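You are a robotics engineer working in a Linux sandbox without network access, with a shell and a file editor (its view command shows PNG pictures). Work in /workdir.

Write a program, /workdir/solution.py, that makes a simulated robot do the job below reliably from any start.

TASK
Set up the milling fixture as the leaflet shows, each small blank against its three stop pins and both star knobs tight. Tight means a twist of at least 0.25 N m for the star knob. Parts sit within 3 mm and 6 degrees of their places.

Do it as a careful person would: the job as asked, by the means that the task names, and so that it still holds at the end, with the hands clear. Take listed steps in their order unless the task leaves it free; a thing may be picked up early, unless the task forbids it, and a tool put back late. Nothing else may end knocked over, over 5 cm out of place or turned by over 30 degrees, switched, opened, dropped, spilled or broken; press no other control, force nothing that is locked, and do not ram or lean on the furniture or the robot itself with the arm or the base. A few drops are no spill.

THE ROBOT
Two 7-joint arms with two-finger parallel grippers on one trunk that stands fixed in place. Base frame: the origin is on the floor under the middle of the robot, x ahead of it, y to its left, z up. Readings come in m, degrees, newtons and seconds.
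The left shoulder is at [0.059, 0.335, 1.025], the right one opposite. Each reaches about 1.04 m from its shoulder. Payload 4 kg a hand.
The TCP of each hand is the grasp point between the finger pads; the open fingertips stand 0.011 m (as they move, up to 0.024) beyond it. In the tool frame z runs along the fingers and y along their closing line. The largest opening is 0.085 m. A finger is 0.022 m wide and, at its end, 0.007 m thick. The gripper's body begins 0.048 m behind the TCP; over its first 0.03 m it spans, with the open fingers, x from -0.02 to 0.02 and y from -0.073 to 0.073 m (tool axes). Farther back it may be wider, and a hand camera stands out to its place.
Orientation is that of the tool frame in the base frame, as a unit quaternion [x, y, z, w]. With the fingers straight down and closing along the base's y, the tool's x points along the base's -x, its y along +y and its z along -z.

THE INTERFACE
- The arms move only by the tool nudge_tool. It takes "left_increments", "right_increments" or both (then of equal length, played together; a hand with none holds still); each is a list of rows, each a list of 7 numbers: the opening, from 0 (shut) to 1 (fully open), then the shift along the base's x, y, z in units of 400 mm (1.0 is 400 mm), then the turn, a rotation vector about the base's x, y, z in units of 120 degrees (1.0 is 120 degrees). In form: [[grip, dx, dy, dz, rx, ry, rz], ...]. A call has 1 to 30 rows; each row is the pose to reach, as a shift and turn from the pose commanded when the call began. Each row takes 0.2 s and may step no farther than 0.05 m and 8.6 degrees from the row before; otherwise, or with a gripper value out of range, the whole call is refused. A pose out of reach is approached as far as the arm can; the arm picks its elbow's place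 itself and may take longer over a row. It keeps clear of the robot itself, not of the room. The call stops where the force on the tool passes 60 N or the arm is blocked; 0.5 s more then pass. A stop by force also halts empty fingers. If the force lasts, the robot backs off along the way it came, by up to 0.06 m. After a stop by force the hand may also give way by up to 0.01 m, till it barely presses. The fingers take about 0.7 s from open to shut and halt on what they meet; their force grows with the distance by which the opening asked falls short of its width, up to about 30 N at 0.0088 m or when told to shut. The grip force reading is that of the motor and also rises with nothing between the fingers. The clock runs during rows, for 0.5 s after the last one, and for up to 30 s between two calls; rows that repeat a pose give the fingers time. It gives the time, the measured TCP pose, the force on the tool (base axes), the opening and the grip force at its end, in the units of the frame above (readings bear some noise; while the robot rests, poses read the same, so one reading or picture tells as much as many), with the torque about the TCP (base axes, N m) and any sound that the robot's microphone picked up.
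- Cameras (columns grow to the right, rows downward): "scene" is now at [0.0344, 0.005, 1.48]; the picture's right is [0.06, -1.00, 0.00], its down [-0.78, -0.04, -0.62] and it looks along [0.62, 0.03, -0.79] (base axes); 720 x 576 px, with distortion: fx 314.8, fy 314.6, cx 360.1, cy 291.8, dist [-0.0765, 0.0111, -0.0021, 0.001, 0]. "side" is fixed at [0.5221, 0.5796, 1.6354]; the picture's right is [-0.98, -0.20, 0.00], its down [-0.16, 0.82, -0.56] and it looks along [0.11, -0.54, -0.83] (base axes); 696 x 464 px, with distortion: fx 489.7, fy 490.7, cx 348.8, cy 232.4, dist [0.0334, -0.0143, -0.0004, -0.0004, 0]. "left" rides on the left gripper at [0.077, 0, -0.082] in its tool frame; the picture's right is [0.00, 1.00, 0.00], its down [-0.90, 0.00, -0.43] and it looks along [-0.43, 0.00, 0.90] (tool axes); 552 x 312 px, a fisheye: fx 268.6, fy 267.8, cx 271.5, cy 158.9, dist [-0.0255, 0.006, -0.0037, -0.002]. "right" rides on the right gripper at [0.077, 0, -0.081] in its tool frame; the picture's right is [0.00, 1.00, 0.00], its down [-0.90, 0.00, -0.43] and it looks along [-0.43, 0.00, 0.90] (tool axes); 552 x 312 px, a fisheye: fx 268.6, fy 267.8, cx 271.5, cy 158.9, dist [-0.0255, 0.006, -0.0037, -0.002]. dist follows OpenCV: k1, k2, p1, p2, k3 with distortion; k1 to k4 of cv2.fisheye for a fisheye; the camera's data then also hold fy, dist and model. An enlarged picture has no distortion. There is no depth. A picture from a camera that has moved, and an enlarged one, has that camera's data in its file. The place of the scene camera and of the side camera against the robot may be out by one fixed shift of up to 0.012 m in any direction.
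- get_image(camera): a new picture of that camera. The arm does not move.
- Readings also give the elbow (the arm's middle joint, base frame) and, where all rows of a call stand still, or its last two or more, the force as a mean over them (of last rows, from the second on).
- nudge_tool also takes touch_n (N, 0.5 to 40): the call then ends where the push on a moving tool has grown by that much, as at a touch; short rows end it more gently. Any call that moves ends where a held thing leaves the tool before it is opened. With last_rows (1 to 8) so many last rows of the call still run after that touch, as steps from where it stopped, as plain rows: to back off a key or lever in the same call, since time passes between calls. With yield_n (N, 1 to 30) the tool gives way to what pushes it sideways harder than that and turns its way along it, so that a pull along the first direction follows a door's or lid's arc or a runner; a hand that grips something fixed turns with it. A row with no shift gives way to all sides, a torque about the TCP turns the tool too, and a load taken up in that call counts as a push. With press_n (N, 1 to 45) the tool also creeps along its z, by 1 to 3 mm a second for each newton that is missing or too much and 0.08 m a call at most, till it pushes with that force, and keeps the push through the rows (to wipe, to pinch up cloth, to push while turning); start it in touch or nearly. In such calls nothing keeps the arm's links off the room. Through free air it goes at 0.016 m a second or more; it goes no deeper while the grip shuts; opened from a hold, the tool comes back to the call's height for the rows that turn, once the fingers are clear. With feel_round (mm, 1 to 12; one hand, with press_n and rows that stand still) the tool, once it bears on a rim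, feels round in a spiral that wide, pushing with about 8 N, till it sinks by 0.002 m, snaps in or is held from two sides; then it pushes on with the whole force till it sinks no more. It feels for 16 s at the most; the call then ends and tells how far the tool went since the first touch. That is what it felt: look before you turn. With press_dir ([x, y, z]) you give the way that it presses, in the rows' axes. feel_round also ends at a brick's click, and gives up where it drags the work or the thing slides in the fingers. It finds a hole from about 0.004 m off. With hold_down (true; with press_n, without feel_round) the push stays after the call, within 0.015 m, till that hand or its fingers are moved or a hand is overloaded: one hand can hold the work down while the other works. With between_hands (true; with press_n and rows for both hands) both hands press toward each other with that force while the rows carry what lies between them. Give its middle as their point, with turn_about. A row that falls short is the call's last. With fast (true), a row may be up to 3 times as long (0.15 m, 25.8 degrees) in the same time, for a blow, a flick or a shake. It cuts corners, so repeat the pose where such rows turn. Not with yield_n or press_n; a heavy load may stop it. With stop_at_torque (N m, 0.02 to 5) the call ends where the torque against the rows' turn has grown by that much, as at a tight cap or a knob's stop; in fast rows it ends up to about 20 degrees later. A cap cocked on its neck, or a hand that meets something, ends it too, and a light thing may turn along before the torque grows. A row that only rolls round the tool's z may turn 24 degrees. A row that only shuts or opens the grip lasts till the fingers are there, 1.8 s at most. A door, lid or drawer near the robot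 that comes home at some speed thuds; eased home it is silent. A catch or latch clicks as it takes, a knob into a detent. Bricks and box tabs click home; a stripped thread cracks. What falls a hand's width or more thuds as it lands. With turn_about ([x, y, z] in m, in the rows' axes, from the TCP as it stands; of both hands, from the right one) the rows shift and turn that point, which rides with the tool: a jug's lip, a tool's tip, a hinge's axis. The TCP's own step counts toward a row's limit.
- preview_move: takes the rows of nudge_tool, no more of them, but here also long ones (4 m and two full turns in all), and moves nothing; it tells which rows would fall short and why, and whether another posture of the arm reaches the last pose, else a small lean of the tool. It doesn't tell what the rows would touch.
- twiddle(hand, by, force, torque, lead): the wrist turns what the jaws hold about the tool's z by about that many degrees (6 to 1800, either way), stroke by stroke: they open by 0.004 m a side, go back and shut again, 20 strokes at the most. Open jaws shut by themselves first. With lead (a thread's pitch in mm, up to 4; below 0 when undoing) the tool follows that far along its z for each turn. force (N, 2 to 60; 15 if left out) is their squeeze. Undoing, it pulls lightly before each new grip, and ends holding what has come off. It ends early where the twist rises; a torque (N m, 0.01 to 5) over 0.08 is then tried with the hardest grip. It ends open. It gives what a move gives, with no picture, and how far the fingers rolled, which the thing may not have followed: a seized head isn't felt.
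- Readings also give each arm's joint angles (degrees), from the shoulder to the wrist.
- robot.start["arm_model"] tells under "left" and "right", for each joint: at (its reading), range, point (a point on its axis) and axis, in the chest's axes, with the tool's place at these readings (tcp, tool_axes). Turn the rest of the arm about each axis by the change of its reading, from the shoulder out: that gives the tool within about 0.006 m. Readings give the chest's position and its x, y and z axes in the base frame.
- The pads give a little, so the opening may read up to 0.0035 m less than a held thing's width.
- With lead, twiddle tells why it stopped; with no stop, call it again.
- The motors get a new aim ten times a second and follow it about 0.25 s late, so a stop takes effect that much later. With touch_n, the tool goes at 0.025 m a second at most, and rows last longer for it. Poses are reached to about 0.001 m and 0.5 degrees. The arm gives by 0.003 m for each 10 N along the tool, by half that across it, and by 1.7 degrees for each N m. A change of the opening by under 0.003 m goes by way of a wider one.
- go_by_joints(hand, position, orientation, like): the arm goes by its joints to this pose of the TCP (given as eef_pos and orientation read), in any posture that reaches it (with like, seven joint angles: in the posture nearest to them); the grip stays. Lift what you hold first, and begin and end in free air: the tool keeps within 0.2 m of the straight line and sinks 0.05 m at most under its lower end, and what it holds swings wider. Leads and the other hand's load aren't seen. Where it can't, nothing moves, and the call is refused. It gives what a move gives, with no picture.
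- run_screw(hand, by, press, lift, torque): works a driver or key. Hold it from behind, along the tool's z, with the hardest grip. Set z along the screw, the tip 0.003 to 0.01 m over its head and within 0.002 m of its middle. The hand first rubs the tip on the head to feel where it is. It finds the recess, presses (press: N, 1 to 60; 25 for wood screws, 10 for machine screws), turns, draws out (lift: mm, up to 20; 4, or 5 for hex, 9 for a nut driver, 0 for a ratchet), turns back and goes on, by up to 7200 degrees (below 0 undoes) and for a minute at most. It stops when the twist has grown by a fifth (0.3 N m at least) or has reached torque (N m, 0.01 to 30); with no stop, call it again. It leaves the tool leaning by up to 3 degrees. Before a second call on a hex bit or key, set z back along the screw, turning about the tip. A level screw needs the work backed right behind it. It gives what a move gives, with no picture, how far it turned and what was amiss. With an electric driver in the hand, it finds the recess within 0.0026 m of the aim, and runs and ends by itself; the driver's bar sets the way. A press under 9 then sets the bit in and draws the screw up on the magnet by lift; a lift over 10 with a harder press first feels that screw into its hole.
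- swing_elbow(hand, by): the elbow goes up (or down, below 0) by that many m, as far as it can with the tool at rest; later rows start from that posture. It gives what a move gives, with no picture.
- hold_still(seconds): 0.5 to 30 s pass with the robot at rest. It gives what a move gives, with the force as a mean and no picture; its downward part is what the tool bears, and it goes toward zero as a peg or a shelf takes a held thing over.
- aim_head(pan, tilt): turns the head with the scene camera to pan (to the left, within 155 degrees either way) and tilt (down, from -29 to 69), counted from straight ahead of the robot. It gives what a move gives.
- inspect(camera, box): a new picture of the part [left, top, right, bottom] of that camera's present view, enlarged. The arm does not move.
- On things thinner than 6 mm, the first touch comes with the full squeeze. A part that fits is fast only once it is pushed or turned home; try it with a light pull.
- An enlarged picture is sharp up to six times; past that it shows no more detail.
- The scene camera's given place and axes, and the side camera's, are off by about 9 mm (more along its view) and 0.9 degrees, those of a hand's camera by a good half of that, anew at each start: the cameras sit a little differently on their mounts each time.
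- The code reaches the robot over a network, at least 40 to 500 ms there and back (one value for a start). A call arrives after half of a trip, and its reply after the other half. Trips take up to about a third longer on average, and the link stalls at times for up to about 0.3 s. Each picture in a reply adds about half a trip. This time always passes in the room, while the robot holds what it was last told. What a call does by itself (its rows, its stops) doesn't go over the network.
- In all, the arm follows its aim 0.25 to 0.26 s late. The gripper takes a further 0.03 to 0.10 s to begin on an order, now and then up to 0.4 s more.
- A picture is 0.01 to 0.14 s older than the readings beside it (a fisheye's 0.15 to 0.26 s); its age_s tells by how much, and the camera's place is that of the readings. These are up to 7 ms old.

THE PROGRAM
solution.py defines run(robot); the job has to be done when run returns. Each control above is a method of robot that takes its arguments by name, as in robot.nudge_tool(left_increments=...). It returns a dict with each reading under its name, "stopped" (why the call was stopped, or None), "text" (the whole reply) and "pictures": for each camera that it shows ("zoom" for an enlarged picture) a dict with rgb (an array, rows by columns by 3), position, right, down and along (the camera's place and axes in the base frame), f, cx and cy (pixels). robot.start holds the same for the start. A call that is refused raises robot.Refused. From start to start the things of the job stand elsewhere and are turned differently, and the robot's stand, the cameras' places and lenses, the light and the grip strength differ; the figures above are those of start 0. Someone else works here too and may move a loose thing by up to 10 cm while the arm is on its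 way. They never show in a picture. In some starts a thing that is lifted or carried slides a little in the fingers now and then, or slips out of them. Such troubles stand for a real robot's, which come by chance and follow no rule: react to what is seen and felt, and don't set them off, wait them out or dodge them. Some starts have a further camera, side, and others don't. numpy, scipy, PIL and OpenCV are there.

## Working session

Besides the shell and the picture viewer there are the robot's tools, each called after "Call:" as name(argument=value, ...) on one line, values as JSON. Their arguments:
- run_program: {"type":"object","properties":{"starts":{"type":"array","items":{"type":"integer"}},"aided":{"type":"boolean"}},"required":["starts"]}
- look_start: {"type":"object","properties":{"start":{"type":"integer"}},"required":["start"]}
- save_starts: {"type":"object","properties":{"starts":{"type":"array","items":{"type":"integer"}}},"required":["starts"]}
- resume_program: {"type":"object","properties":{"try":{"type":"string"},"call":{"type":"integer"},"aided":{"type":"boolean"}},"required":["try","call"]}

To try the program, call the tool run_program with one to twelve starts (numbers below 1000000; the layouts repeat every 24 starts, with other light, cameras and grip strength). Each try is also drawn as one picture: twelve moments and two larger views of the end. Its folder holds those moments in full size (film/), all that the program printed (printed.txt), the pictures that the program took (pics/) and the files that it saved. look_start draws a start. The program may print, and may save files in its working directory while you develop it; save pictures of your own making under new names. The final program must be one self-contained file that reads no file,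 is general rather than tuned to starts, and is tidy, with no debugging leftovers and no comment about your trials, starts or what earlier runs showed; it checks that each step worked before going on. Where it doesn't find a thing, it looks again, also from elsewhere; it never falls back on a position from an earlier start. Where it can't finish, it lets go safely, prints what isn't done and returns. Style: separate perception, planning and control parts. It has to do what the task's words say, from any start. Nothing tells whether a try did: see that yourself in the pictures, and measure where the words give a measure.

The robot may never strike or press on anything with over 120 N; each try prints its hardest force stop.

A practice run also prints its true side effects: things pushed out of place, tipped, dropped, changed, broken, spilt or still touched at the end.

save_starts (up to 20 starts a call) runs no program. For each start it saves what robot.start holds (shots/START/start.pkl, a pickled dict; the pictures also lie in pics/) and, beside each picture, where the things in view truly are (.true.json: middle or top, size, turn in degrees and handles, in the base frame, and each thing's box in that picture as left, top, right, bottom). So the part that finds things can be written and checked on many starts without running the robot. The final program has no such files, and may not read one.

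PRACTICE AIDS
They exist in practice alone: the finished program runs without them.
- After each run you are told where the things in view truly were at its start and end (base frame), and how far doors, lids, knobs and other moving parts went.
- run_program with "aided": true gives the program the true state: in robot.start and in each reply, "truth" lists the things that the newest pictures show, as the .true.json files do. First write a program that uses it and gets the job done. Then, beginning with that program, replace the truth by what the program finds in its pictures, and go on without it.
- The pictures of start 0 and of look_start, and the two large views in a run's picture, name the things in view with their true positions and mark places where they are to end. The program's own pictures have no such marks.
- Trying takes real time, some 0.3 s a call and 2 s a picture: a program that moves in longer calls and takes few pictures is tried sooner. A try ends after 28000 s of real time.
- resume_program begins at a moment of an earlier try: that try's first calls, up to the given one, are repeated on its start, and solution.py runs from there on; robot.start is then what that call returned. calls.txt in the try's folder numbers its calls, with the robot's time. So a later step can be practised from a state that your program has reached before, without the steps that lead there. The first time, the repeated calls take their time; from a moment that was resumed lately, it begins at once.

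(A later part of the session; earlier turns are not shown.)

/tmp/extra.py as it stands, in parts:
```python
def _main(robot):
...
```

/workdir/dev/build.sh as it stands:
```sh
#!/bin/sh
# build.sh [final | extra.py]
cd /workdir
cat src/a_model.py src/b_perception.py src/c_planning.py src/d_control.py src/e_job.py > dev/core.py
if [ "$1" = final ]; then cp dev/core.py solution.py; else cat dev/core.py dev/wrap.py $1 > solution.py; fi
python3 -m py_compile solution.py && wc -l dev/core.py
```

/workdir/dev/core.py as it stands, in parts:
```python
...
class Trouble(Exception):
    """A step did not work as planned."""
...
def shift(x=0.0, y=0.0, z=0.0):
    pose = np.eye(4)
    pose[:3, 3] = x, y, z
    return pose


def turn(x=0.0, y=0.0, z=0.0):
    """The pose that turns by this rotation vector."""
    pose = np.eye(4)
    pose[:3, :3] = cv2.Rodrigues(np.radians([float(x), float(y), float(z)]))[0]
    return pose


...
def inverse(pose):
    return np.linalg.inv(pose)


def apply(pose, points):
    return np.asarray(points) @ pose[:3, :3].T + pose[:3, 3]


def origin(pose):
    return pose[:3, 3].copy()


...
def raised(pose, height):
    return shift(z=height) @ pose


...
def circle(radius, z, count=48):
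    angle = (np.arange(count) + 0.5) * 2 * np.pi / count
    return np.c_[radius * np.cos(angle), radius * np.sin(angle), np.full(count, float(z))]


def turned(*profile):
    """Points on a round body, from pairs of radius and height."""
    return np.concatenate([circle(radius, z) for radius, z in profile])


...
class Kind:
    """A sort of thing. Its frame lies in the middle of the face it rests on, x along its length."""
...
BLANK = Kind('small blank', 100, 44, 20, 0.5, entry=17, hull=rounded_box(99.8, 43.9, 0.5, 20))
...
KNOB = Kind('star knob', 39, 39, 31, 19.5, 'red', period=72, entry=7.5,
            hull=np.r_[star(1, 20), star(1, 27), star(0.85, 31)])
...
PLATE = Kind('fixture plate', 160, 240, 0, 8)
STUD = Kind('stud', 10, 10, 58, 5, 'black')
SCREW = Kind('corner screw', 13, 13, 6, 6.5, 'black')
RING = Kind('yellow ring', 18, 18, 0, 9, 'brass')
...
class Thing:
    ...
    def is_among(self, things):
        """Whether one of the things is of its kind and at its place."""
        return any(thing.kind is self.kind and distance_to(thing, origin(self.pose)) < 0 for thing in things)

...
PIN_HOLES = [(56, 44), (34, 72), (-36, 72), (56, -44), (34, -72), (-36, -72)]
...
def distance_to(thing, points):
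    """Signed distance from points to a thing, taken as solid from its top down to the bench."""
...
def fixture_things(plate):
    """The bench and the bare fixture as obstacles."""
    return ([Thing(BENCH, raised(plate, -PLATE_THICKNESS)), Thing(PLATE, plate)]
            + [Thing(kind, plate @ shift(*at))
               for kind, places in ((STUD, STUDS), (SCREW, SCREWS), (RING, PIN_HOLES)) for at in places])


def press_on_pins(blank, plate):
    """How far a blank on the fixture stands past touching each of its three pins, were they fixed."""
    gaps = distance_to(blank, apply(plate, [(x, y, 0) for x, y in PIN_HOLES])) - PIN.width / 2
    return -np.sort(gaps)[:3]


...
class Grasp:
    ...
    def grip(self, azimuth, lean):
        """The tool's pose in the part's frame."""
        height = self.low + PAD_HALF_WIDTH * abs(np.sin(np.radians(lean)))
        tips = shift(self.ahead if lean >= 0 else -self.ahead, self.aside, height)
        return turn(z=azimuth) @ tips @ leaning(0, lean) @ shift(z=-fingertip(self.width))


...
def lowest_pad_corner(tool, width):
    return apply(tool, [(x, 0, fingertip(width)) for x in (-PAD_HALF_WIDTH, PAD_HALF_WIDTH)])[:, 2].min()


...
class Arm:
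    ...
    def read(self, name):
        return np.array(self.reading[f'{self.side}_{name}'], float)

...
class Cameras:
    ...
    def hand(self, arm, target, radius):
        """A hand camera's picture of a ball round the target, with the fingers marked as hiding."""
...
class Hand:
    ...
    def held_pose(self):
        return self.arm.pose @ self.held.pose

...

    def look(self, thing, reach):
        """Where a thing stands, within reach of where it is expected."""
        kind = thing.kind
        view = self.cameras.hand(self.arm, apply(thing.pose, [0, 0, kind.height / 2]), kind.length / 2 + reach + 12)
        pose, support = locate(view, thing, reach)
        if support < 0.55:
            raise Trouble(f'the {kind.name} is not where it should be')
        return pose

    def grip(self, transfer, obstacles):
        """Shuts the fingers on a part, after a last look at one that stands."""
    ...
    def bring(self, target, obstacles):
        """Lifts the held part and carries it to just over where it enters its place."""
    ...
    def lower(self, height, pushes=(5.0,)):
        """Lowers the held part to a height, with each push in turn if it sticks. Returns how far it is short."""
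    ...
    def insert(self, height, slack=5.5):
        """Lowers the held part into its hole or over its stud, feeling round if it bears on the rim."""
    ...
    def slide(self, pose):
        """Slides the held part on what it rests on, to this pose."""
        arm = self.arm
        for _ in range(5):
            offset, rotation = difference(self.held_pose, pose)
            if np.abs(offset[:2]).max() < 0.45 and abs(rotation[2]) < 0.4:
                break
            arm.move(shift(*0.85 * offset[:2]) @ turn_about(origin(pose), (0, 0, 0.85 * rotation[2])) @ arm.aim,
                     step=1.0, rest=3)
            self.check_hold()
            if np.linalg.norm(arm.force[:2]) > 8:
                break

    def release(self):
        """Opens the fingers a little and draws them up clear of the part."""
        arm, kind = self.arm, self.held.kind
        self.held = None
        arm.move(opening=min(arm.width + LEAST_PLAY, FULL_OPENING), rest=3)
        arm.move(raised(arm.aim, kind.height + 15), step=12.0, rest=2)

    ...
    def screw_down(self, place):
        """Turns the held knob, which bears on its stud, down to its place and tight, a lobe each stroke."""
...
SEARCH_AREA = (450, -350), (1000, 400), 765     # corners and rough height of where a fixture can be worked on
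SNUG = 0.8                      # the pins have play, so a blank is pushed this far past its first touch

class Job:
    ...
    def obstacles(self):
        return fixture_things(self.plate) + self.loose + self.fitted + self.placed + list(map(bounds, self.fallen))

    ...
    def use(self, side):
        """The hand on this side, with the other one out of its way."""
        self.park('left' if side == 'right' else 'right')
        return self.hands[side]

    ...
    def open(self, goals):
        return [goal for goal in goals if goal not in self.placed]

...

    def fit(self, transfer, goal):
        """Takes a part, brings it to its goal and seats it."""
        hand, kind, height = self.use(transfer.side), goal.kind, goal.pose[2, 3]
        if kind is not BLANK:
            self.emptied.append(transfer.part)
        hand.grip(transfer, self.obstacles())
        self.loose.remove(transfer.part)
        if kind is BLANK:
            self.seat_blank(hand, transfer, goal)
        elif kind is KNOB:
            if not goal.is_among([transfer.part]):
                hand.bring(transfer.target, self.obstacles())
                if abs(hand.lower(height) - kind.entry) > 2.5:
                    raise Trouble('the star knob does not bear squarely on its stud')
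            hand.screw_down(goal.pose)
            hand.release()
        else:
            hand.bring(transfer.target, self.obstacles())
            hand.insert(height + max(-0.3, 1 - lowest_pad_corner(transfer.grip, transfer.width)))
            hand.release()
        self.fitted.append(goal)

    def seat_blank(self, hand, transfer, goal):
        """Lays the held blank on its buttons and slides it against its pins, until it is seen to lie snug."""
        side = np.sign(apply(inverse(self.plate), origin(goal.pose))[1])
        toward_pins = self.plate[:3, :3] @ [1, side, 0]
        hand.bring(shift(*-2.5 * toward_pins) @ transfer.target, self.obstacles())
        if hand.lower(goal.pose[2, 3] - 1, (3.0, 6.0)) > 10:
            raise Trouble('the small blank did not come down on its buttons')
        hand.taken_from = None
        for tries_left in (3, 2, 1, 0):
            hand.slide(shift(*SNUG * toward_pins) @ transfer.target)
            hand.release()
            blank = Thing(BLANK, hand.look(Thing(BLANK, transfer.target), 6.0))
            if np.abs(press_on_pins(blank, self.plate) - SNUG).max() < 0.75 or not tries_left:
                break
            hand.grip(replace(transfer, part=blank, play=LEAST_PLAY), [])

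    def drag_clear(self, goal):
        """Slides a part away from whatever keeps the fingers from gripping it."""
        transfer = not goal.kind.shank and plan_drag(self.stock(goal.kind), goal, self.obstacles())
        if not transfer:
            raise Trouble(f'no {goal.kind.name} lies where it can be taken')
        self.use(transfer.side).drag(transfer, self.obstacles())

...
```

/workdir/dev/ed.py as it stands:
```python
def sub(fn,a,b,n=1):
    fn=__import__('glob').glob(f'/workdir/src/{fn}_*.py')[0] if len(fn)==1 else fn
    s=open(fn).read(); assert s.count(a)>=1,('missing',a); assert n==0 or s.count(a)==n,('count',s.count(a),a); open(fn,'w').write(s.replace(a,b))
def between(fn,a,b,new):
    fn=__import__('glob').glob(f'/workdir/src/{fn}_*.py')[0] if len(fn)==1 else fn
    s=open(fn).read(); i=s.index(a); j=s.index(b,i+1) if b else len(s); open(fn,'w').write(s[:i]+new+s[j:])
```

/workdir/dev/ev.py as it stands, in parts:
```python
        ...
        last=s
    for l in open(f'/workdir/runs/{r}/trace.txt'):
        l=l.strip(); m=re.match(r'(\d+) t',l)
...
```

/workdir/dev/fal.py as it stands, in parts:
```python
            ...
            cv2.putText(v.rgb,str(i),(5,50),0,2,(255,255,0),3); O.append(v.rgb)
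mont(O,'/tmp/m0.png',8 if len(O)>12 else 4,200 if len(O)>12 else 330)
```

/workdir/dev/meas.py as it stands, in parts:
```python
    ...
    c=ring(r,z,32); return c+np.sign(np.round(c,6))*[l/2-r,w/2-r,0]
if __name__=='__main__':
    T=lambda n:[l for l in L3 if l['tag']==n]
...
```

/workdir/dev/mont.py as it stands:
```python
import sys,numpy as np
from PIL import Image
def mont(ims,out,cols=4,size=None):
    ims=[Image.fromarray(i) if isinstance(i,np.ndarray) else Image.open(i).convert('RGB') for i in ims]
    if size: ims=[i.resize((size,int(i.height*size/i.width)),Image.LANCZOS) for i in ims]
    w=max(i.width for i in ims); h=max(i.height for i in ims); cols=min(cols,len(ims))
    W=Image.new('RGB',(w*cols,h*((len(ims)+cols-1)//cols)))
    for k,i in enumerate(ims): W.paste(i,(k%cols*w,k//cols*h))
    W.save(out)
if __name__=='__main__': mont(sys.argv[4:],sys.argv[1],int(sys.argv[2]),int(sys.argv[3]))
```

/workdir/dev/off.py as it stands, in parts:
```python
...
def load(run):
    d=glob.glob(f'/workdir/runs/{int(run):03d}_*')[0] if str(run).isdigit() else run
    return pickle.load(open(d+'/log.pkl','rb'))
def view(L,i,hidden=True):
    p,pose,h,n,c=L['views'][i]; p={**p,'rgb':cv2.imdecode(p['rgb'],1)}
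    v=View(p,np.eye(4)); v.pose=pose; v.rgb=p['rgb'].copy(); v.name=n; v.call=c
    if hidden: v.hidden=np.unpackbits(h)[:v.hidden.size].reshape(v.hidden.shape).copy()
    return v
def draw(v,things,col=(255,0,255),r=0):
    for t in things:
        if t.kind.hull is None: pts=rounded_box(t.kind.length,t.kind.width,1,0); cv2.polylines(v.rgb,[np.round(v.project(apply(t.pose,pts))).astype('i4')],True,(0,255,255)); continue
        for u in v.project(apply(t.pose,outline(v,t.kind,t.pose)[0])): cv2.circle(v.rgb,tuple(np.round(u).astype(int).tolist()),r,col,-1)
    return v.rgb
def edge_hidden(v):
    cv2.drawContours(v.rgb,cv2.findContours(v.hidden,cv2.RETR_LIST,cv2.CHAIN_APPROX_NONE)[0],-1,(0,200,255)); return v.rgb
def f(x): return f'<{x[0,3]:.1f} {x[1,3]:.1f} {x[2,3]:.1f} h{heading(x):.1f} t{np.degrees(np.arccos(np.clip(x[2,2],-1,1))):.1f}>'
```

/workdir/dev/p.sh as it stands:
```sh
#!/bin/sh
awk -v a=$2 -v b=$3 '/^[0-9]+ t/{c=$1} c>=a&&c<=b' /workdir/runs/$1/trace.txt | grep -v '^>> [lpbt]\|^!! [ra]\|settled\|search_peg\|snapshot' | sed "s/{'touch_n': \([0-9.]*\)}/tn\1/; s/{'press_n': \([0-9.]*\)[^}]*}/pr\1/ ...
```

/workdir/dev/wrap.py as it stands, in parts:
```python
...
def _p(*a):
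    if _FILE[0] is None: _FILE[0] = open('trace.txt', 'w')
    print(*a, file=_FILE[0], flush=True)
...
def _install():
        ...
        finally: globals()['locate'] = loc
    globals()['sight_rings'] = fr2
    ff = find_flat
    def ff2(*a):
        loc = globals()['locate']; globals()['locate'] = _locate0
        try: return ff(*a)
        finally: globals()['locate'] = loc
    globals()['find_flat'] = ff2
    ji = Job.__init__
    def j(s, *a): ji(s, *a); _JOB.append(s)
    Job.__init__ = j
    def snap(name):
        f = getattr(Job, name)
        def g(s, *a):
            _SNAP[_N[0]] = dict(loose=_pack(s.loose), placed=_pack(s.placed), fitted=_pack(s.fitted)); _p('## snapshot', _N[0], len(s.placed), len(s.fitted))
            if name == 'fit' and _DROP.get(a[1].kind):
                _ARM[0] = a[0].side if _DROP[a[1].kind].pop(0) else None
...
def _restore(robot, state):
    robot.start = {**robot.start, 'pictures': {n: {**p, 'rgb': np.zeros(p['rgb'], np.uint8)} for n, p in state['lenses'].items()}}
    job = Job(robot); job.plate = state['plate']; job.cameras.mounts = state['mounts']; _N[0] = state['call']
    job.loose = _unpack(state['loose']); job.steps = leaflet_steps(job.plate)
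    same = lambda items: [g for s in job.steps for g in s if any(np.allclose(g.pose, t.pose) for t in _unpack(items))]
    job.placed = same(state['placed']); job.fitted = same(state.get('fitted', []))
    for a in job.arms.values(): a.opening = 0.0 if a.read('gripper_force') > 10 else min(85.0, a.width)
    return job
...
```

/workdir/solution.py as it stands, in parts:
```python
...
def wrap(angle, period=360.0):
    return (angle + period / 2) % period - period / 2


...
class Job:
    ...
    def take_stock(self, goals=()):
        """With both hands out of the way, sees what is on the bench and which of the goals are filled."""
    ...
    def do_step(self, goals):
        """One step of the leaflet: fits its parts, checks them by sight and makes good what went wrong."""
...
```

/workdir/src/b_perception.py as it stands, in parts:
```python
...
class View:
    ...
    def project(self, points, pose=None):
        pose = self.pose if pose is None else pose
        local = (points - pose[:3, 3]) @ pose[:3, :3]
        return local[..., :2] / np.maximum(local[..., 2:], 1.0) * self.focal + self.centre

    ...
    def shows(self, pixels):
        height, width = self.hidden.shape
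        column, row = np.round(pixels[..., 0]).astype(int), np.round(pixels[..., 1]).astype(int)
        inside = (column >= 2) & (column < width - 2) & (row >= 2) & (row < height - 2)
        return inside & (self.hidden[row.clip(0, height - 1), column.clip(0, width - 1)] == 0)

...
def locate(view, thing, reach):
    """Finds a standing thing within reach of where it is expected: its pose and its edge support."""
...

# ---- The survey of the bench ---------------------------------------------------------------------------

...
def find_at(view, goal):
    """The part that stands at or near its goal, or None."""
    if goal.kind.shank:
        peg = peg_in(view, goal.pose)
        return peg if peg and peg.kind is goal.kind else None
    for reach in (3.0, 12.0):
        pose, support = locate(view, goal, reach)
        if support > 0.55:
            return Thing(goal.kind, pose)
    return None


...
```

```bash
cd /workdir/dev; python3 - <<'E'
from off import *
import re
ST=Kind('a',10,10,58,5,'black',period=0,hull=turned((4.75,0),(4.75,57.4))); SC=Kind('a',12,12,5,6,'black',period=0,hull=turned((6,0),(6,5.2)))
TOP=Kind('t',8,8,0,4,'grey',period=0,hull=circle(4.2,0))
for r in ('021_start33','021_start25','021_start26','021_start30','019_start5','019_start6','019_start7'):
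    L=load('../runs/'+r); P=L['plate']; T=open(f'../runs/{r}/trace.txt').read()
    for m in re.finditer(r'locate view(\d+) small blank\S+ \S+ \S+ \S+ \S+ 6.00 -> \(<(\S+) (\S+) (\S+) h(\S+) \S+ 0.[6-9]',T):
        v=view(L,int(m[1])); b=shift(*map(float,m.groups()[1:4]))@turn(z=float(m[5])); s=np.sign(b[1,3]-40)
        o=[]
        for t in (Thing(ST,P@shift(32,0)),Thing(SC,P@shift(66,106*s))):
            p,su=locate(v,t,2.0); o.append(np.r_[(origin(p)-origin(t.pose))[:2],su])
        Pl=shift(*np.mean(o,0)[:2])@P; H=[h for h in PIN_HOLES if h[1]*s>0]
        pr=lambda P:6-distance_to(Thing(BLANK,b),apply(P,[(x,y,0) for x,y in H]))
        tops=[]
        for h,k in zip(H,([1,0],[0,s],[0,s])):
            t=Thing(TOP,Pl@shift(*h,28.5)); p,su=locate(v,t,4.0); tops.append((origin(p)-origin(t.pose))[:2]@k if su>.6 else np.nan)
        print(r[9:],m[1],*o,pr(P).round(1),pr(Pl).round(1),np.round(tops,1))
E
```

```text
33 35 [-0.41 -0.13  1.  ] [-0.57  0.01  1.  ] [1.  0.2 0.1] [1.5 0.3 0.1] [2.  0.3 0.4]
33 41 [ 0.02 -0.06  0.99] [ 0.02 -0.05  1.  ] [1.1 2.  1.3] [1.  1.9 1.2] [nan 3.6 1.8]
33 43 [-0.04  0.16  0.99] [-0.1   0.17  1.  ] [0.7 1.8 1.9] [0.8 1.9 2.1] [nan 3.8 3.5]
33 45 [0.08 0.27 1.  ] [0.05 0.17 1.  ] [-1.2  1.6  1.5] [-1.2  1.8  1.7] [0.4 3.7 2.7]
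33 47 [ 0.04 -0.04  0.99] [ 0.01 -0.14  1.  ] [2.  1.6 2.8] [2.  1.5 2.7] [4.1 2.7 nan]
25 62 [-0.01  0.17  1.  ] [-0.08 -0.05  1.  ] [ 1.  -0.3 -0.1] [ 1.  -0.4 -0.1] [nan 0.8 0.6]
25 64 [-0.07 -0.13  1.  ] [-0.05 -0.08  1.  ] [0.6 0.5 1.3] [0.6 0.6 1.5] [nan 1.3 2. ]
25 66 [-0.56  0.42  0.85] [-0.27 -0.04  1.  ] [0.9 1.4 0.8] [1.3 1.6 1. ] [nan 3.3 2.6]
26 35 [-0.22 -0.17  1.  ] [-0.2  -0.08  1.  ] [0.7 1.6 1.4] [0.9 1.7 1.6] [1.4 3.6 2.8]
26 37 [-0.15 -0.32  1.  ] [-0.08 -0.14  1.  ] [1.  1.8 1.5] [1.1 2.  1.7] [nan 3.7 3.2]
26 39 [-0.05 -0.53  1.  ] [ 0.05 -0.2   1.  ] [0.6 1.3 1.4] [0.6 1.7 1.7] [0.7 3.2 3.4]
30 69 [-0.42 -0.32  1.  ] [-0.3  -0.27  1.  ] [-2.4  0.2  0.3] [-2.1  0.5  0.6] [-0.1  1.1  0.5]
30 71 [-0.43 -0.24  1.  ] [-0.36 -0.22  1.  ] [-0.3  0.6  1.5] [0.1 0.9 1.7] [0.  2.1 2.3]
30 73 [-0.32 -0.4   1.  ] [-0.26 -0.36  1.  ] [-1.   0.4  0.1] [-0.7  0.8  0.5] [0.2 1.4 0.6]
30 75 [-0.51 -0.39  1.  ] [-0.42 -0.36  1.  ] [0.7 0.4 1.5] [1.1 0.8 1.9] [1.1 1.8 3.1]
30 84 [-0.25 -0.16  0.99] [-0.16 -0.32  1.  ] [1.  1.8 2.1] [1.2 1.6 1.9] [1.2 2.7 2.5]
30 86 [-0.26 -0.06  1.  ] [-0.23  0.01  1.  ] [-1.1  1.5  2. ] [-0.8  1.5  2. ] [0.2 2.4 2.6]
30 88 [-0.32 -0.12  1.  ] [-0.32 -0.11  1.  ] [-0.   1.4 -1.3] [ 0.3  1.2 -1.4] [0.3 1.8 0.5]
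30 90 [-0.43 -0.08  0.97] [-0.41 -0.03  1.  ] [0.6 1.  1.1] [1.  0.9 1.1] [nan 0.9 0.6]
5 114 [ 0.11 -0.1   1.  ] [ 0.02 -0.17  1.  ] [1.3 0.4 0.7] [1.2 0.5 0.8] [nan 1.  1.4]
5 116 [0.03 0.02 0.86] [0.01 0.23 1.  ] [0.6 1.4 0.7] [0.6 1.5 0.8] [2.  2.7 1.6]
6 89 [0.01 0.61 1.  ] [-0.07  0.2   1.  ] [1.7 1.  1.2] [1.7 0.6 0.8] [nan 0.6 1.3]
6 98 [-0.17  0.06  0.93] [-0.19  0.15  1.  ] [ 0.7  0.8 -0.2] [ 0.8  0.9 -0.1] [nan 1.5 0.5]
6 100 [-0.13  0.35  0.93] [-0.15  0.47  1.  ] [1.6 0.5 0.3] [1.7 0.9 0.7] [nan 1.7 1.5]
7 85 [0.06 0.07 0.94] [-0.   0.4  1. ] [1.6 0.8 0.1] [1.6 1.  0.4] [3.5 0.5 0.4]
```

```bash
cd /workdir/dev; python3 - <<'E'
from ed import *
sub('a',"""STUD = Kind('stud', 10, 10, 58, 5, 'black')
SCREW = Kind('corner screw', 13, 13, 6, 6.5, 'black')""","""STUD = Kind('stud', 10, 10, 58, 5, 'black', period=0, hull=turned((4.75, 0), (4.75, 57.4)))
SCREW = Kind('corner screw', 13, 13, 6, 6.5, 'black', period=0, hull=turned((6, 0), (6, 5.2)))""")
sub('a','''def press_on_pins(blank, plate):''','''def toward_pins(blank, plate):
    """The shift that brings a blank on the fixture one millimetre nearer to each of its pins."""
    return plate[:3, :3] @ [1, np.sign(apply(inverse(plate), origin(blank.pose))[1]), 0]


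def press_on_pins(blank, plate):''')
sub('b','''# ---- The survey of the bench''','''def registered(view, plate):
    """The view with its last bit of error taken out, by the studs and corner screws that it shows."""
    offsets = []
    for mark in fixture_things(plate):
        if mark.kind in (STUD, SCREW) and view.shows(view.project(apply(mark.pose, mark.kind.hull))).mean() > 0.8:
            pose, support = locate(view, mark, 2.0)
            if support > 0.85:
                offsets.append(origin(mark.pose) - origin(pose))
    view = copy.copy(view)
    view.pose = shift(*np.median(offsets or np.zeros((1, 3)), axis=0)) @ view.pose
    return view


# ---- The survey of the bench''')
sub('b',"for reach in (3.0, 12.0):","for reach in (3.0, 10.0, 20.0):")
sub('d','''    def look(self, thing, reach):
        """Where a thing stands, within reach of where it is expected."""
        kind = thing.kind
        view = self.cameras.hand(self.arm, apply(thing.pose, [0, 0, kind.height / 2]), kind.length / 2 + reach + 12)
        pose, support = locate(view, thing, reach)
''','''    def look(self, thing, reach, plate=None):
        """Where a thing stands, within reach of where it is expected; more exactly if it is on the plate."""
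        kind = thing.kind
        middle, radius = apply(thing.pose, [0, 0, kind.height / 2]), kind.length / 2 + reach + 12
        if plate is None:
            view = self.cameras.hand(self.arm, middle, radius)
        else:
            view = registered(self.cameras.hand(self.arm, middle, radius + 10), plate)
        pose, support = locate(view, thing, reach)
''')
sub('d',"if np.abs(offset[:2]).max() < 0.45 and abs(rotation[2]) < 0.4:","if np.abs(offset[:2]).max() < 0.35 and abs(rotation[2]) < 0.35:")
between('e','    def fit(self, transfer, goal):','    def drag_clear(','''    def fit(self, transfer, goal):
        """Takes a part, brings it to its goal and seats it."""
        method = {BLANK: self.seat_blank, KNOB: self.screw_on}.get(goal.kind, self.put_in)
        method(self.use(transfer.side), transfer, goal)
        self.fitted.append(goal)

    def take(self, hand, transfer):
        if transfer.part.kind is not BLANK:
            self.emptied.append(transfer.part)
        hand.grip(transfer, self.obstacles())
        self.loose.remove(transfer.part)

    def put_in(self, hand, transfer, goal):
        """Puts a peg into its hole, or a clamp or a washer over its stud."""
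        self.take(hand, transfer)
        hand.bring(transfer.target, self.obstacles())
        hand.insert(goal.pose[2, 3] + max(-0.3, 1 - lowest_pad_corner(transfer.grip, transfer.width)))
        hand.release()

    def seat_blank(self, hand, transfer, goal):
        """Lays a blank on its buttons and slides it against its pins, by sight."""
        toward = toward_pins(goal, self.plate)
        clear, near, snug = (shift(*amount * toward) @ transfer.target for amount in (-2.5, -0.3, SNUG))
        if goal.is_among([transfer.part]):
            # Gripped off its middle, the blank is drawn away from its pins and cannot lever them out.
            self.take(hand, replace(transfer, grip=shift(*-1.2 * toward @ transfer.part.pose[:3, :3]) @ transfer.grip))
            hand.slide(clear)
        else:
            self.take(hand, transfer)
        hand.bring(clear, self.obstacles())
        if hand.lower(goal.pose[2, 3] - 1, (3.0, 6.0)) > 10:
            raise Trouble('the small blank did not come down on its buttons')
        hand.taken_from = None
        for pose in (near, snug, snug):
            blank = Thing(BLANK, raised(hand.held_pose, goal.pose[2, 3] - hand.held_pose[2, 3]))
            hand.held.pose = inverse(hand.arm.pose) @ hand.look(blank, 6.0, self.plate)
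            hand.slide(pose)
        hand.release()
        blank = Thing(BLANK, hand.look(Thing(BLANK, snug), 6.0, self.plate))
        if np.abs(press_on_pins(blank, self.plate) - SNUG).max() > 0.6:
            raise Trouble('the small blank does not lie snug against its pins')

    def screw_on(self, hand, transfer, goal):
        """Sets a knob on its stud, unless it is there, and screws it tight."""
        self.take(hand, transfer)
        if not goal.is_among([transfer.part]):
            hand.bring(transfer.target, self.obstacles())
            if abs(hand.lower(goal.pose[2, 3]) - KNOB.entry) > 2.5:
                raise Trouble('the star knob does not bear squarely on its stud')
        hand.screw_down(goal.pose)
        hand.release()

''')
sub('e',"SNUG = 0.8 ","SNUG = 0.7 ")
E
grep -n "snapshot" ../runs/021_start33/trace.txt | sed -n 12,20p; grep -n "snapshot" ../runs/021_start26/trace.txt | sed -n 14,18p;  grep -n "snapshot" ../runs/021_start30/trace.txt | sed -n 14,18p
```

```text
274:## snapshot 150 6 3
295:## snapshot 160 6 4
317:## snapshot 171 6 5
344:## snapshot 187 12 0
346:## snapshot 187 12 0
378:## snapshot 202 12 1
404:## snapshot 213 13 0
406:## snapshot 213 13 0
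504:## snapshot 266 14 0
304:## snapshot 164 6 5
329:## snapshot 178 12 0
331:## snapshot 178 12 0
394:## snapshot 214 13 0
412:## snapshot 224 13 0
307:## snapshot 166 6 5
335:## snapshot 182 12 0
337:## snapshot 182 12 0
365:## snapshot 192 12 0
367:## snapshot 192 12 0
```

```bash
cd /workdir/dev; sed -n 183,189p ../runs/021_start33/calls.txt | cut -c1-150; ./p.sh 021_start33 183 188 100 | grep '^[0-9]'; grep "^184 " ../runs/021_start33/trace.txt | cut -c1-30; ./p.sh 021_start26 173 178 60 | grep '^[0-9]'; ./p.sh 021_start30 177 182 60 | grep '^[0-9]'; grep -n "snapshot.* 12 0" ../runs/019_start7/trace.txt | head -1;
```

```text
183 429.1 s nudge_tool
184 431.2 s go_by_joints
185 431.7 s inspect
186 432.4 s inspect
187 436.6 s inspect
188 440.6 s nudge_tool
189 441.1 s inspect
183 r n16 g19 d[-187. -414.1 155.5] <497.5 -449.0 1001.7 h-15.0 t15.0> F [-0.4 -0.7 -0.1] T [-0.01, 
184 rgo_by_joints n1 g0 d[0 0 0] <499.7 -449.6 999.6 h-14.8 t14.8> F [-0.2 0.3 1.2] T [0.0, 0.0, 0.0
188 l n14 g60 d[ 254.6 -228.2 -196.9] <755.4 220.9 800.6 h-24.7 t15.2> F [ 0.6 -0.2 -0.3] T [0.01, 0
184 t431.2 r go_by_joints n1 g
173 r n3 g19 d[0. 0. 0.] <686.6 -35.5 801.6 h60.1 t22.0> F [
174 r n6 g19 d[ 0. 0. 43.5] <686.4 -35.5 845.1 h60.1 t22.0> 
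175 r n16 g19 d[-186.6 -414.6 154.7] <500.8 -449.9 1000.3 h-
177 r n3 g19 d[0. 0. 0.] <687.1 -35.6 802.2 h60.2 t22.0> F [
178 r n6 g19 d[ 0. 0. 43.5] <687.4 -35.5 845.7 h60.2 t22.0> 
179 r n16 g19 d[-187.4 -414.4 154.6] <500.6 -449.4 1000.4 h-
600:## snapshot 337 12 0
```

```bash
cd /workdir/dev; cat > resume.py <<'E'
"""resume.py RUN:CALL ... [body.py] : builds solution.py that restores the job's state (snapshot just after, else before CALL) and runs body (job, robot in scope)"""
import sys,pickle,base64,os,textwrap,re
from off import load
S={}; body="for goals in job.steps:\n    if job.open(goals): job.do_step(goals)\n"
for a in sys.argv[1:]:
    if a.endswith('.py'): body=open(a).read(); continue
    r,call=a.split(':'); call=int(call); d='/workdir/runs/'+r; L=load(d)
    k=min([c for c in L['snap'] if call<=c<=call+3] or [max(c for c in L['snap'] if c<=call)])
    t=float(re.search(rf'^{call} t(\S+)',open(d+'/trace.txt').read(),re.M)[1])
    S[t]=dict(plate=L['plate'],mounts=L['mounts'],lenses=L['lenses'],call=call,**L['snap'][k])
open('/tmp/extra.py','w').write(f"def _main(robot):\n    S = _pk.loads(__import__('base64').b64decode({base64.b64encode(pickle.dumps(S))!r}))\n    job = _restore(robot, S[min(S, key=lambda t: abs(t - robot.start['t']))])\n"+textwrap.indent(body,'    '))
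os.system('/workdir/dev/build.sh /tmp/extra.py')
E
cat > /tmp/body.py <<'E'
goals = job.steps[2]
job.do_step(goals)
for _ in range(2):
    job.placed = [g for g in job.placed if g not in goals]
    job.take_stock(goals)
    job.do_step(goals)
E
python3 - <<'E'
from ed import *
sub('/workdir/dev/wrap.py',"""    ji = Job.__init__""","""    rg = registered
    def rg2(*a):
        loc = globals()['locate']; globals()['locate'] = _locate0
        try: v = rg(*a); _p('  = registered', (origin(v.pose) - origin(a[0].pose))[:2]); return v
        finally: globals()['locate'] = loc
    globals()['registered'] = rg2
    ji = Job.__init__""")
E
python3 resume.py 021_start33:184 021_start26:175 /tmp/body.py
```

```text
1828 dev/core.py
```

Call:
resume_program(try="021_start33", call=184, aided=true)

```text
start 33: the program ran to its end; ended at 1558 s after 527 calls; force stops 0; side effects: none; picture: runs/022_start33/film.png
truly, at the start (base frame, m): rest button middle [0.554, 0.316, 0.759], turned -86.0 degrees; rest button middle [0.557, 0.27, 0.759], turned -86.0 degrees; rest button middle [0.56, 0.224, 0.759], turned -86.0 degrees; rest button middle [0.6, 0.319, 0.759], turned -86.0 degrees; rest button middle [0.603, 0.273, 0.759], turned -86.0 degrees; rest button middle [0.606, 0.228, 0.759], turned -86.0 degrees; stop pin middle [0.602, -0.202, 0.767], turned -66.0 degrees; stop pin middle [0.62, -0.244, 0.767], turned -66.0 degrees; stop pin middle [0.639, -0.287, 0.767], turned -66.0 degrees; stop pin middle [0.644, -0.184, 0.767], turned -66.0 degrees; stop pin middle [0.663, -0.226, 0.767], turned -66.0 degrees; stop pin middle [0.681, -0.268, 0.767], turned -66.0 degrees; small blank middle [0.754, 0.222, 0.75], turned -115.0 degrees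; bridge clamp middle [0.715, 0.347, 0.747], turned 2.0 degrees; thick washer middle [0.609, 0.057, 0.754], turned -81.0 degrees; small blank middle [0.842, -0.167, 0.75], turned -98.0 degrees
truly, at the end (base frame, m): rest button middle [0.689, 0.08, 0.764], turned -102.0 degrees; rest button middle [0.689, 0.0, 0.765], turned -61.0 degrees; rest button middle [0.755, 0.0, 0.765], turned -119.0 degrees; rest button middle [0.723, 0.094, 0.765], turned -120.0 degrees; rest button middle [0.755, 0.08, 0.765], turned -106.0 degrees; rest button middle [0.723, -0.014, 0.765], turned -119.0 degrees; stop pin middle [0.689, -0.033, 0.773], turned -15.0 degrees; stop pin middle [0.781, 0.084, 0.773], turned -22.0 degrees; stop pin middle [0.759, -0.033, 0.773], turned -60.0 degrees; stop pin middle [0.759, 0.112, 0.773], turned -30.0 degrees; stop pin middle [0.689, 0.112, 0.773], turned -31.0 degrees; stop pin middle [0.781, -0.004, 0.773], turned -45.0 degrees; small blank middle [0.69, 0.067, 0.786], turned -85.0 degrees; bridge clamp middle [0.715, 0.347, 0.747], turned 2.0 degrees; thick washer middle [0.609, 0.057, 0.754], turned -81.0 degrees; small blank middle [0.725, -0.005, 0.786], turned -90.0 degrees
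Trying again, as the small blank does not lie snug against its pins.
Trying again, as the small blank did not come down on its buttons.
Trying again, as the small blank did not come down on its buttons.
Trying again, as the small blank did not come down on its buttons.
Trying again, as the small blank did not come down on its buttons.
Trying again, as the small blank did not come down on its buttons.
Trying again, as the small blank did not come down on its buttons.
Trying again, as the small blank did not come down on its buttons.
Trying again, as the small blank did not come down on its buttons.
Trying again, as the small blank did not come down on its buttons.
Trying again, as the small blank did not come down on its buttons.
Trying again, as the small blank did not come down on its buttons.
Trying again, as no small blank lies where it can be taken.
CRASH Trouble('a small blank could not be fitted')
real 1135s cpu 127s
```

```bash
cd /workdir/dev; cat > bl.sh <<'E'
#!/bin/sh
/workdir/dev/p.sh $1 $2 $3 170 | grep -v "^>> \(take\|adv\|fit\|seat\|grip\)\|^!! [fsg]\|survey\|= lower" | sed 's/= locate view\([0-9]*\) small blank<[^>]*>/loc\1/; s/= press_on_pins .*->/press/; s/small blank/BL/; s/ T \[.*\] w/ w/; s/ 0.[0-9]s//; s/ t0.0>/>/'
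E
chmod +x bl.sh; ./bl.sh 022_start33 192 262 | cut -c1-110
```

```text
192 l n2 g0 d[-1.1 0.4 0.6] <722.4 80.7 825.5 h0.4 t14.9> F [-0.1 0.3 -3. ] w44.1/43 
 truth BL [0.722, 0.081, 0.806] yaw -90.0 tilt 0 
193 l n11 g0 d[ 0. 0. -21.] tn3.0 <721.6 80.9 805.2 h0.4 t14.9> F [-0.1 -0. -2.1] w44.1/43 
 truth BL [0.722, 0.081, 0.786] yaw -90.0 tilt 0 
 = registered [0.2 0.1]
 loc1 6.00 -> (<721.8 80.1 776.4 h-179.7 t0.1>, 0.60)
>> slide <724.6 82.9 776.4 h-179.9>
195 l n7 g0 d[2.3 2.4 0. ] <723.3 83.9 805.5 h-0.2 t14.9> F [ 0.3 -0.2 -1.9] w44.1/44 
 truth BL [0.723, 0.084, 0.786] yaw -90.0 tilt 0 
196 l n4 g0 d[ 0.9 -0.2 0. ] <724.2 83.9 805.6 h0.2 t14.9> F [ 0. 0. -1.8] w44.1/43 
 truth BL [0.724, 0.084, 0.787] yaw -90.0 tilt 0 
 = registered [0.3 0.1]
 loc2 6.00 -> (<723.9 83.5 776.4 h-179.7 t0.1>, 0.87)
>> slide <725.6 83.9 776.4 h-179.9>
198 l n5 g0 d[1.4 0.4 0. ] <726.2 83.8 806.1 h0.2 t14.9> F [-0.3 0.1 -2.3] w44.1/43 
 truth P [0.782, 0.084, 0.773] yaw -31.0 tilt 2 
 truth BL [0.726, 0.084, 0.787] yaw -90.0 tilt 0 
199 l n4 g0 d[-0.3 0.5 0. ] <726.3 83.8 806.5 h-0.4 t14.9> F [-0.5 -0.1 -2.3] w44.1/44 
200 l n4 g0 d[-0.4 0.5 0. ] <725.3 84.1 806.0 h-0.2 t14.9> F [-0. 0. -2.3] w44.1/44 
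 truth BL [0.725, 0.084, 0.787] yaw -90.0 tilt 0 
201 l n4 g0 d[0.5 0.3 0. ] <725.3 84.2 805.9 h0.3 t14.9> F [-0.3 -0.1 -2.4] w44.1/44 
202 l n4 g0 d[0.5 0.2 0. ] <725.6 85.2 805.8 h-0.2 t14.9> F [ 0.1 -0.2 -2.3] w44.1/44 
 truth P [0.759, 0.113, 0.773] yaw -30.0 tilt 3 
 truth P [0.689, 0.113, 0.773] yaw -31.0 tilt 4 
 truth BL [0.726, 0.085, 0.787] yaw -90.0 tilt 0 
 = registered [0.7 0.3]
 loc3 6.00 -> (<725.1 84.8 776.4 h179.8 t0.1>, 0.89)
>> slide <725.6 83.9 776.4 h-179.9>
204 l n4 g0 d[ 0.4 -0.7 0. ] <726.4 84.2 805.1 h-0.2 t14.8> F [-0.4 -0.1 -2.2] w44.1/44 
 truth P [0.782, 0.084, 0.773] yaw -31.0 tilt 4 
 truth BL [0.726, 0.084, 0.786] yaw -90.0 tilt 0 
205 l n3 g51 d[0. 0. 0.] <726.5 84.2 805.1 h-0.2 t14.9> F [-0.1 -0.1 -0.2] w51.2/0 
 truth BL [0.727, 0.084, 0.786] yaw -90.0 tilt 0 
206 l n5 g51 d[ 0. 0. 35.] <727.1 85.6 840.8 h-0.2 t14.9> F [0.2 0.1 0. ] w51.2/0 
 = registered [0.5 0.1]
 loc4 6.00 -> (<726.8 83.7 776.4 h-179.8>, 0.64)
 press [2. 0.5 0.3]
208 l n16 g51 d[-226.6 365.5 159.4] <503.6 448.4 1001.6 h15.3 t15.1> F [-0.4 0.2 0.2] w51.2/0 q [-6, 12, 10, 1
 loc7 3.00 -> (<726.5 83.5 776.4 h-0.2>, 0.99)
 loc7 3.00 -> (<721.2 -4.8 776.4 h-0.1>, 0.34)
 loc7 10.00 -> (<721.5 -15.4 776.4 h-2.3>, 0.34)
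 loc7 20.00 -> (<721.0 12.0 776.4 h-0.8>, 0.38)
212 l n17 g56 d[ 221.9 -366.1 -161.9] <722.0 85.5 838.4 h-0.3 t14.9> F [ 0.1 -0.5 -0.3] w56.6/0 q [25, 55, 5, 
 loc8 7.00 -> (<719.3 83.5 776.4 h-0.5>, 0.62)
214 l n9 g56 d[ -3.6 -3.1 -33.7] tn5.0 <717.1 80.6 804.5 h-0.6 t14.9> F [ 0.2 -0.5 0.3] w56.6/0 
215 l n2 g56 d[1. 1.4 0.1] <718.5 81.9 804.3 h-0.6 t15.1> F [ 0.5 0.4 -0.2] w56.6/0 
216 l n3 g0 d[0. 0. 0.] <718.5 82.1 804.4 h-0.6 t15.1> F [-0.1 0.2 0.1] w44.0/44 
 truth BL [0.727, 0.082, 0.786] yaw -91.0 tilt 0 
>> slide <722.4 80.7 776.4 h0.1>
217 l n7 g0 d[ 2.5 -2.1 0. ] <719.5 80.0 804.7 h0.1 t14.8> F [-4.9 2.5 1.9] w44.0/43 
 truth P [0.783, 0.084, 0.774] yaw -31.0 tilt 8 
 truth BL [0.727, 0.08, 0.786] yaw -90.0 tilt 0 
218 l n5 g0 d[ 1.8 -0.4 0. ] <719.8 79.5 804.8 h0.1 t14.7> F [-6.7 2.1 2.6] w44.0/44 
 truth BL [0.728, 0.079, 0.786] yaw -90.0 tilt 0 
219 l n5 g0 d[ 1.6 -0. 0. ] <720.3 79.2 805.0 h0.1 t14.5> F [-9.7 2. 3.5] w44.0/44 
220 l n3 g0 d[0. 0. 8.] <720.7 79.1 806.8 h0.0 t14.0> F [-6.3 0. -3.3] w44.0/43 
 truth BL [0.728, 0.079, 0.788] yaw -90.0 tilt 1 
221 l n6 g0 d[-3.5 -1. 20.7] <721.6 78.3 833.3 h-0.1 t14.8> F [-0.2 0. -2.6] w44.0/44 
 truth BL [0.729, 0.078, 0.815] yaw -90.0 tilt 0 
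222 l n3 g0 d[ 0. 0. -9.] tn4.0 <721.8 78.3 824.4 h-0.1 t14.8> F [ 0. -0.3 -2. ] w44.0/43 
 truth BL [0.729, 0.078, 0.806] yaw -90.0 tilt 0 
223 l n2 g0 d[-0.2 1. -0. ] <720.8 79.2 824.2 h-0.1 t14.8> F [-0.1 0.3 -2.7] w44.0/44 
 truth BL [0.729, 0.079, 0.806] yaw -90.0 tilt 0 
224 l n2 g0 d[0.6 0.3 0.2] <721.9 79.2 824.6 h-0.1 t15.3> F [-0.2 -0.2 -2.4] w44.0/43 
 truth BL [0.73, 0.079, 0.806] yaw -90.0 tilt 0 
225 l n11 g0 d[ 0. 0. -21.2] tn3.0 <722.0 80.4 821.1 h-0.1 t15.4> F [ 0.3 -1.2 -1.5] w44.0/44 STOP touch 
 truth BL [0.73, 0.08, 0.803] yaw -90.0 tilt 0 
226 l n10 g0 d[ 0. 0. -17.7] tn6.0 <722.0 79.6 820.9 h0.0 t15.6> F [-0.9 -1.1 -0.2] w44.0/43 STOP touch 
 truth BL [0.73, 0.08, 0.802] yaw -90.0 tilt 1 
227 l n3 g0 d[0. 0. 8.] <721.6 80.6 829.2 h0.0 t15.1> F [ 0. -0.6 -2.5] w44.0/44 
 truth BL [0.73, 0.08, 0.811] yaw -90.0 tilt 0 
228 l n6 g0 d[-1.7 -0.4 5.1] <720.7 80.1 834.2 h0.4 t14.1> F [-0.2 0.4 -2.5] w44.0/44 
 truth BL [0.728, 0.08, 0.815] yaw -90.0 tilt 1 
229 l n4 g0 d[-0.1 -0.1 -9. ] tn4.0 <721.1 79.0 824.5 h0.4 t14.1> F [ 0.5 0.7 -1.8] w44.0/44 
230 l n2 g0 d[-0.6 0.2 0.4] <720.1 79.0 824.8 h-0.1 t14.1> F [ 0.7 -0.6 -2.6] w44.0/44 
 truth BL [0.728, 0.079, 0.806] yaw -90.0 tilt 1 
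231 l n10 g0 d[ 0. 0. -19.8] tn4.0 <720.6 79.2 821.9 h-0.1 t14.5> F [ 0.1 -0.7 -1.2] w44.0/43 STOP touch 
 truth BL [0.728, 0.079, 0.803] yaw -90.0 tilt 1 
232 l n9 g0 d[ 0. 0. -16.9] tn6.0 <720.4 79.0 821.6 h-0.1 t14.8> F [-0.6 -0.3 -1.1] w44.0/43 STOP touch 
233 l n3 g51 d[0. 0. 0.] <720.1 79.2 821.4 h-0.1 t14.4> F [-0. -0. -0.4] w51.4/0 
 truth BL [0.689, 0.069, 0.785] yaw -85.0 tilt 21 
234 l n5 g51 d[ 0. 0. 35.] <719.6 80.0 857.4 h-0.1 t14.4> F [-0.1 0.1 0.3] w51.4/0 
235 l n16 g51 d[-220.2 370.8 143.3] <500.7 449.9 999.7 h15.0 t14.8> F [-0.8 0.2 0.4] w51.4/0 q [-7, 12, 9, 102
 loc11 3.00 -> (<721.1 80.7 776.4 h-0.2>, 0.21)
 loc11 10.00 -> (<721.0 93.3 776.4 h-0.0>, 0.25)
 loc11 20.00 -> (<721.1 65.5 776.4 h0.2>, 0.37)
 loc11 3.00 -> (<721.1 -4.9 776.4 h-0.1>, 0.35)
 loc11 10.00 -> (<721.5 -15.4 776.4 h-2.3>, 0.33)
 loc11 20.00 -> (<721.0 12.5 776.4 h-1.6>, 0.39)
>> search_goals [2]
239 l n14 g80 d[ 252.4 -251.4 -155.4] <752.4 199.6 843.4 h-29.7 t24.7> F [ 0.4 -0.1 -0.4] w80.4/0 q [1, 50, -1
 loc12 3.00 -> (<726.4 87.4 776.4 h3.7>, 0.29)
 loc12 10.00 -> (<716.1 77.5 776.4 h2.1>, 0.37)
 loc12 20.00 -> (<726.5 87.6 776.4 h4.1>, 0.34)
241 l n6 g80 d[-79.1 -85.8 -20.5] <673.0 113.7 823.3 h-30.0 t49.8> F [-0.2 0.1 0.4] w80.4/0 
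 loc13 3.00 -> (<728.7 84.4 776.4 h0.3>, 0.20)
 loc13 10.00 -> (<728.7 72.6 776.4 h-0.1>, 0.31)
 loc13 20.00 -> (<728.7 72.4 776.4 h0.8>, 0.38)
243 l n6 g80 d[ -34.6 -111.5 20.7] <637.9 2.2 843.6 h-30.0 t24.7> F [ 0.1 0. -0.1] w80.4/0 
 loc14 3.00 -> (<725.0 80.7 776.4 h5.8>, 0.11)
 loc14 10.00 -> (<731.2 83.8 776.4 h0.1>, 0.28)
 loc14 20.00 -> (<731.2 65.4 776.4 h-2.3>, 0.27)
245 l n6 g80 d[62.3 95.4 2.8] <700.9 97.2 846.6 h-30.0 t19.9> F [ 0.2 -0.1 0.1] w80.4/0 
 loc15 3.00 -> (<726.8 85.5 776.4 h0.1>, 0.11)
 loc15 10.00 -> (<734.9 93.2 776.4 h-0.5>, 0.11)
 loc15 20.00 -> (<710.8 68.9 776.4 h2.7>, 0.39)
247 l n16 g80 d[-200.9 352.9 152.8] <499.8 450.5 1000.7 h15.0 t14.9> F [-0.2 0.3 0.2] w80.4/0 q [4, 13, 25, 10
248 lgo_by_joints n1 g0 d[0 0 0] <500.2 450.1 999.8 h15.0 t15.1> F [-0.9 -0.9 1.1] w80.4/0 q [-15, 12, 0, 102,
249 r n20 g80 d[ 139.4 526.5 -155.2] <640.5 76.7 843.7 h30.0 t24.8> F [0.6 0.4 0. ] w80.4/0 q [31, 49, -9, 74,
 loc16 3.00 -> (<730.6 -3.9 776.4 h-4.7>, 0.17)
 loc16 10.00 -> (<732.1 0.9 776.4 h0.2>, 0.32)
 loc16 20.00 -> (<732.2 -12.4 776.4 h-0.1>, 0.31)
251 r n6 g80 d[ 34.4 -111.3 -20.5] <675.6 -34.6 823.9 h29.7 t49.9> F [-0. -0.4 0.1] w80.4/0 
 loc17 3.00 -> (<729.4 -6.3 776.4 h-0.3>, 0.32)
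 loc17 10.00 -> (<729.4 6.5 776.4 h-0.2>, 0.27)
 loc17 20.00 -> (<729.6 7.9 776.4 h1.7>, 0.38)
253 r n6 g80 d[ 78.8 -85.7 20.6] <753.6 -119.8 846.2 h30.2 t24.9> F [ 0. -0.4 0.6] w80.4/0 
 loc18 3.00 -> (<725.4 -1.4 776.4 h3.7>, 0.31)
 loc18 10.00 -> (<716.7 -2.0 776.4 h3.7>, 0.42)
 loc18 20.00 -> (<714.9 15.7 776.4 h7.2>, 0.44)
255 r n6 g80 d[-51.8 101.5 2.4] <701.1 -17.1 845.2 h30.0 t20.0> F [-0.1 -0. 0. ] w80.4/0 
 loc19 3.00 -> (<726.7 -3.1 776.4 h-6.1>, 0.13)
 loc19 10.00 -> (<735.7 -15.1 776.4 h0.1>, 0.13)
 loc19 20.00 -> (<710.4 16.0 776.4 h4.4>, 0.33)
257 r n10 g60 d[ 144.6 -149.7 -43.4] <844.1 -167.4 804.5 h-7.6 t22.0> F [ 0.6 -0.3 -0. ] w60.4/0 
 loc20 7.00 -> (<841.8 -168.0 739.9 h172.4>, 1.00)
259 r n9 g60 d[ 0. -0.5 -35.1] tn5.0 <844.5 -168.8 768.7 h-7.5 t22.0> F [ 0.1 -0.6 -0.4] w60.4/0 
260 r n2 g60 d[ 0.8 0.3 -0.1] <845.0 -169.5 768.1 h-7.7 t21.9> F [0.3 0.2 0.2] w60.4/0 
261 r n2 g60 d[0.4 0.8 0.4] <846.1 -169.3 768.6 h-7.7 t21.9> F [-0.4 -0.1 0. ] w60.4/0 
262 r n2 g60 d[-0.5 0.7 -0. ] <845.5 -167.0 769.1 h-7.6 t22.0> F [0.8 0.7 0. ] w60.8/0 
```

```bash
cd /workdir/dev; cat > lk.py <<'E'
"""lk.py RUN:view,... : hand looks with the expected (yellow) and found (red) outline"""
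from off import *
import re
known={k.name:k for k in vars(core).values() if isinstance(k,Kind)}
def looks(r):
    T=open(f'/workdir/runs/{r}/trace.txt').read()
    for m in re.finditer(r'= locate view(\d+) ([a-z ]+)<(\S+) (\S+) (\S+) h(\S+) \S+ (\S+) -> \(<(\S+) (\S+) (\S+) h(\S+) \S+ (\S+)\)',T):
        g=list(map(float,m.groups()[2:])); yield int(m[1]),known[m[2]],shift(*g[:3])@turn(z=g[3]),g[4],shift(*g[5:8])@turn(z=g[8]),g[9]
if __name__=='__main__':
    O=[]
    for a in sys.argv[1:]:
        r,ids=a.split(':'); L=load('/workdir/runs/'+r)
        for i,kind,p,reach,q,s in looks(r):
            if str(i) in ids.split(','):
                v=view(L,i); q,s=locate(v,Thing(kind,p),reach); print(i,f(q),s); draw(v,[Thing(kind,q)],(255,0,0),1); O.append(edge_hidden(v))
    mont(O,'/tmp/m0.png',min(4,len(O)),400)
E
python3 lk.py 022_start33:1,2,4,8
```

```text
1 <721.4 80.3 776.4 h179.9 t0.0> 0.6813186813186813
2 <723.6 83.3 776.4 h-179.6 t0.0> 0.8695652173913043
4 <726.4 83.6 776.4 h-179.8 t0.0> 0.65
8 <719.3 83.5 776.4 h-0.5 t0.0> 0.625
```

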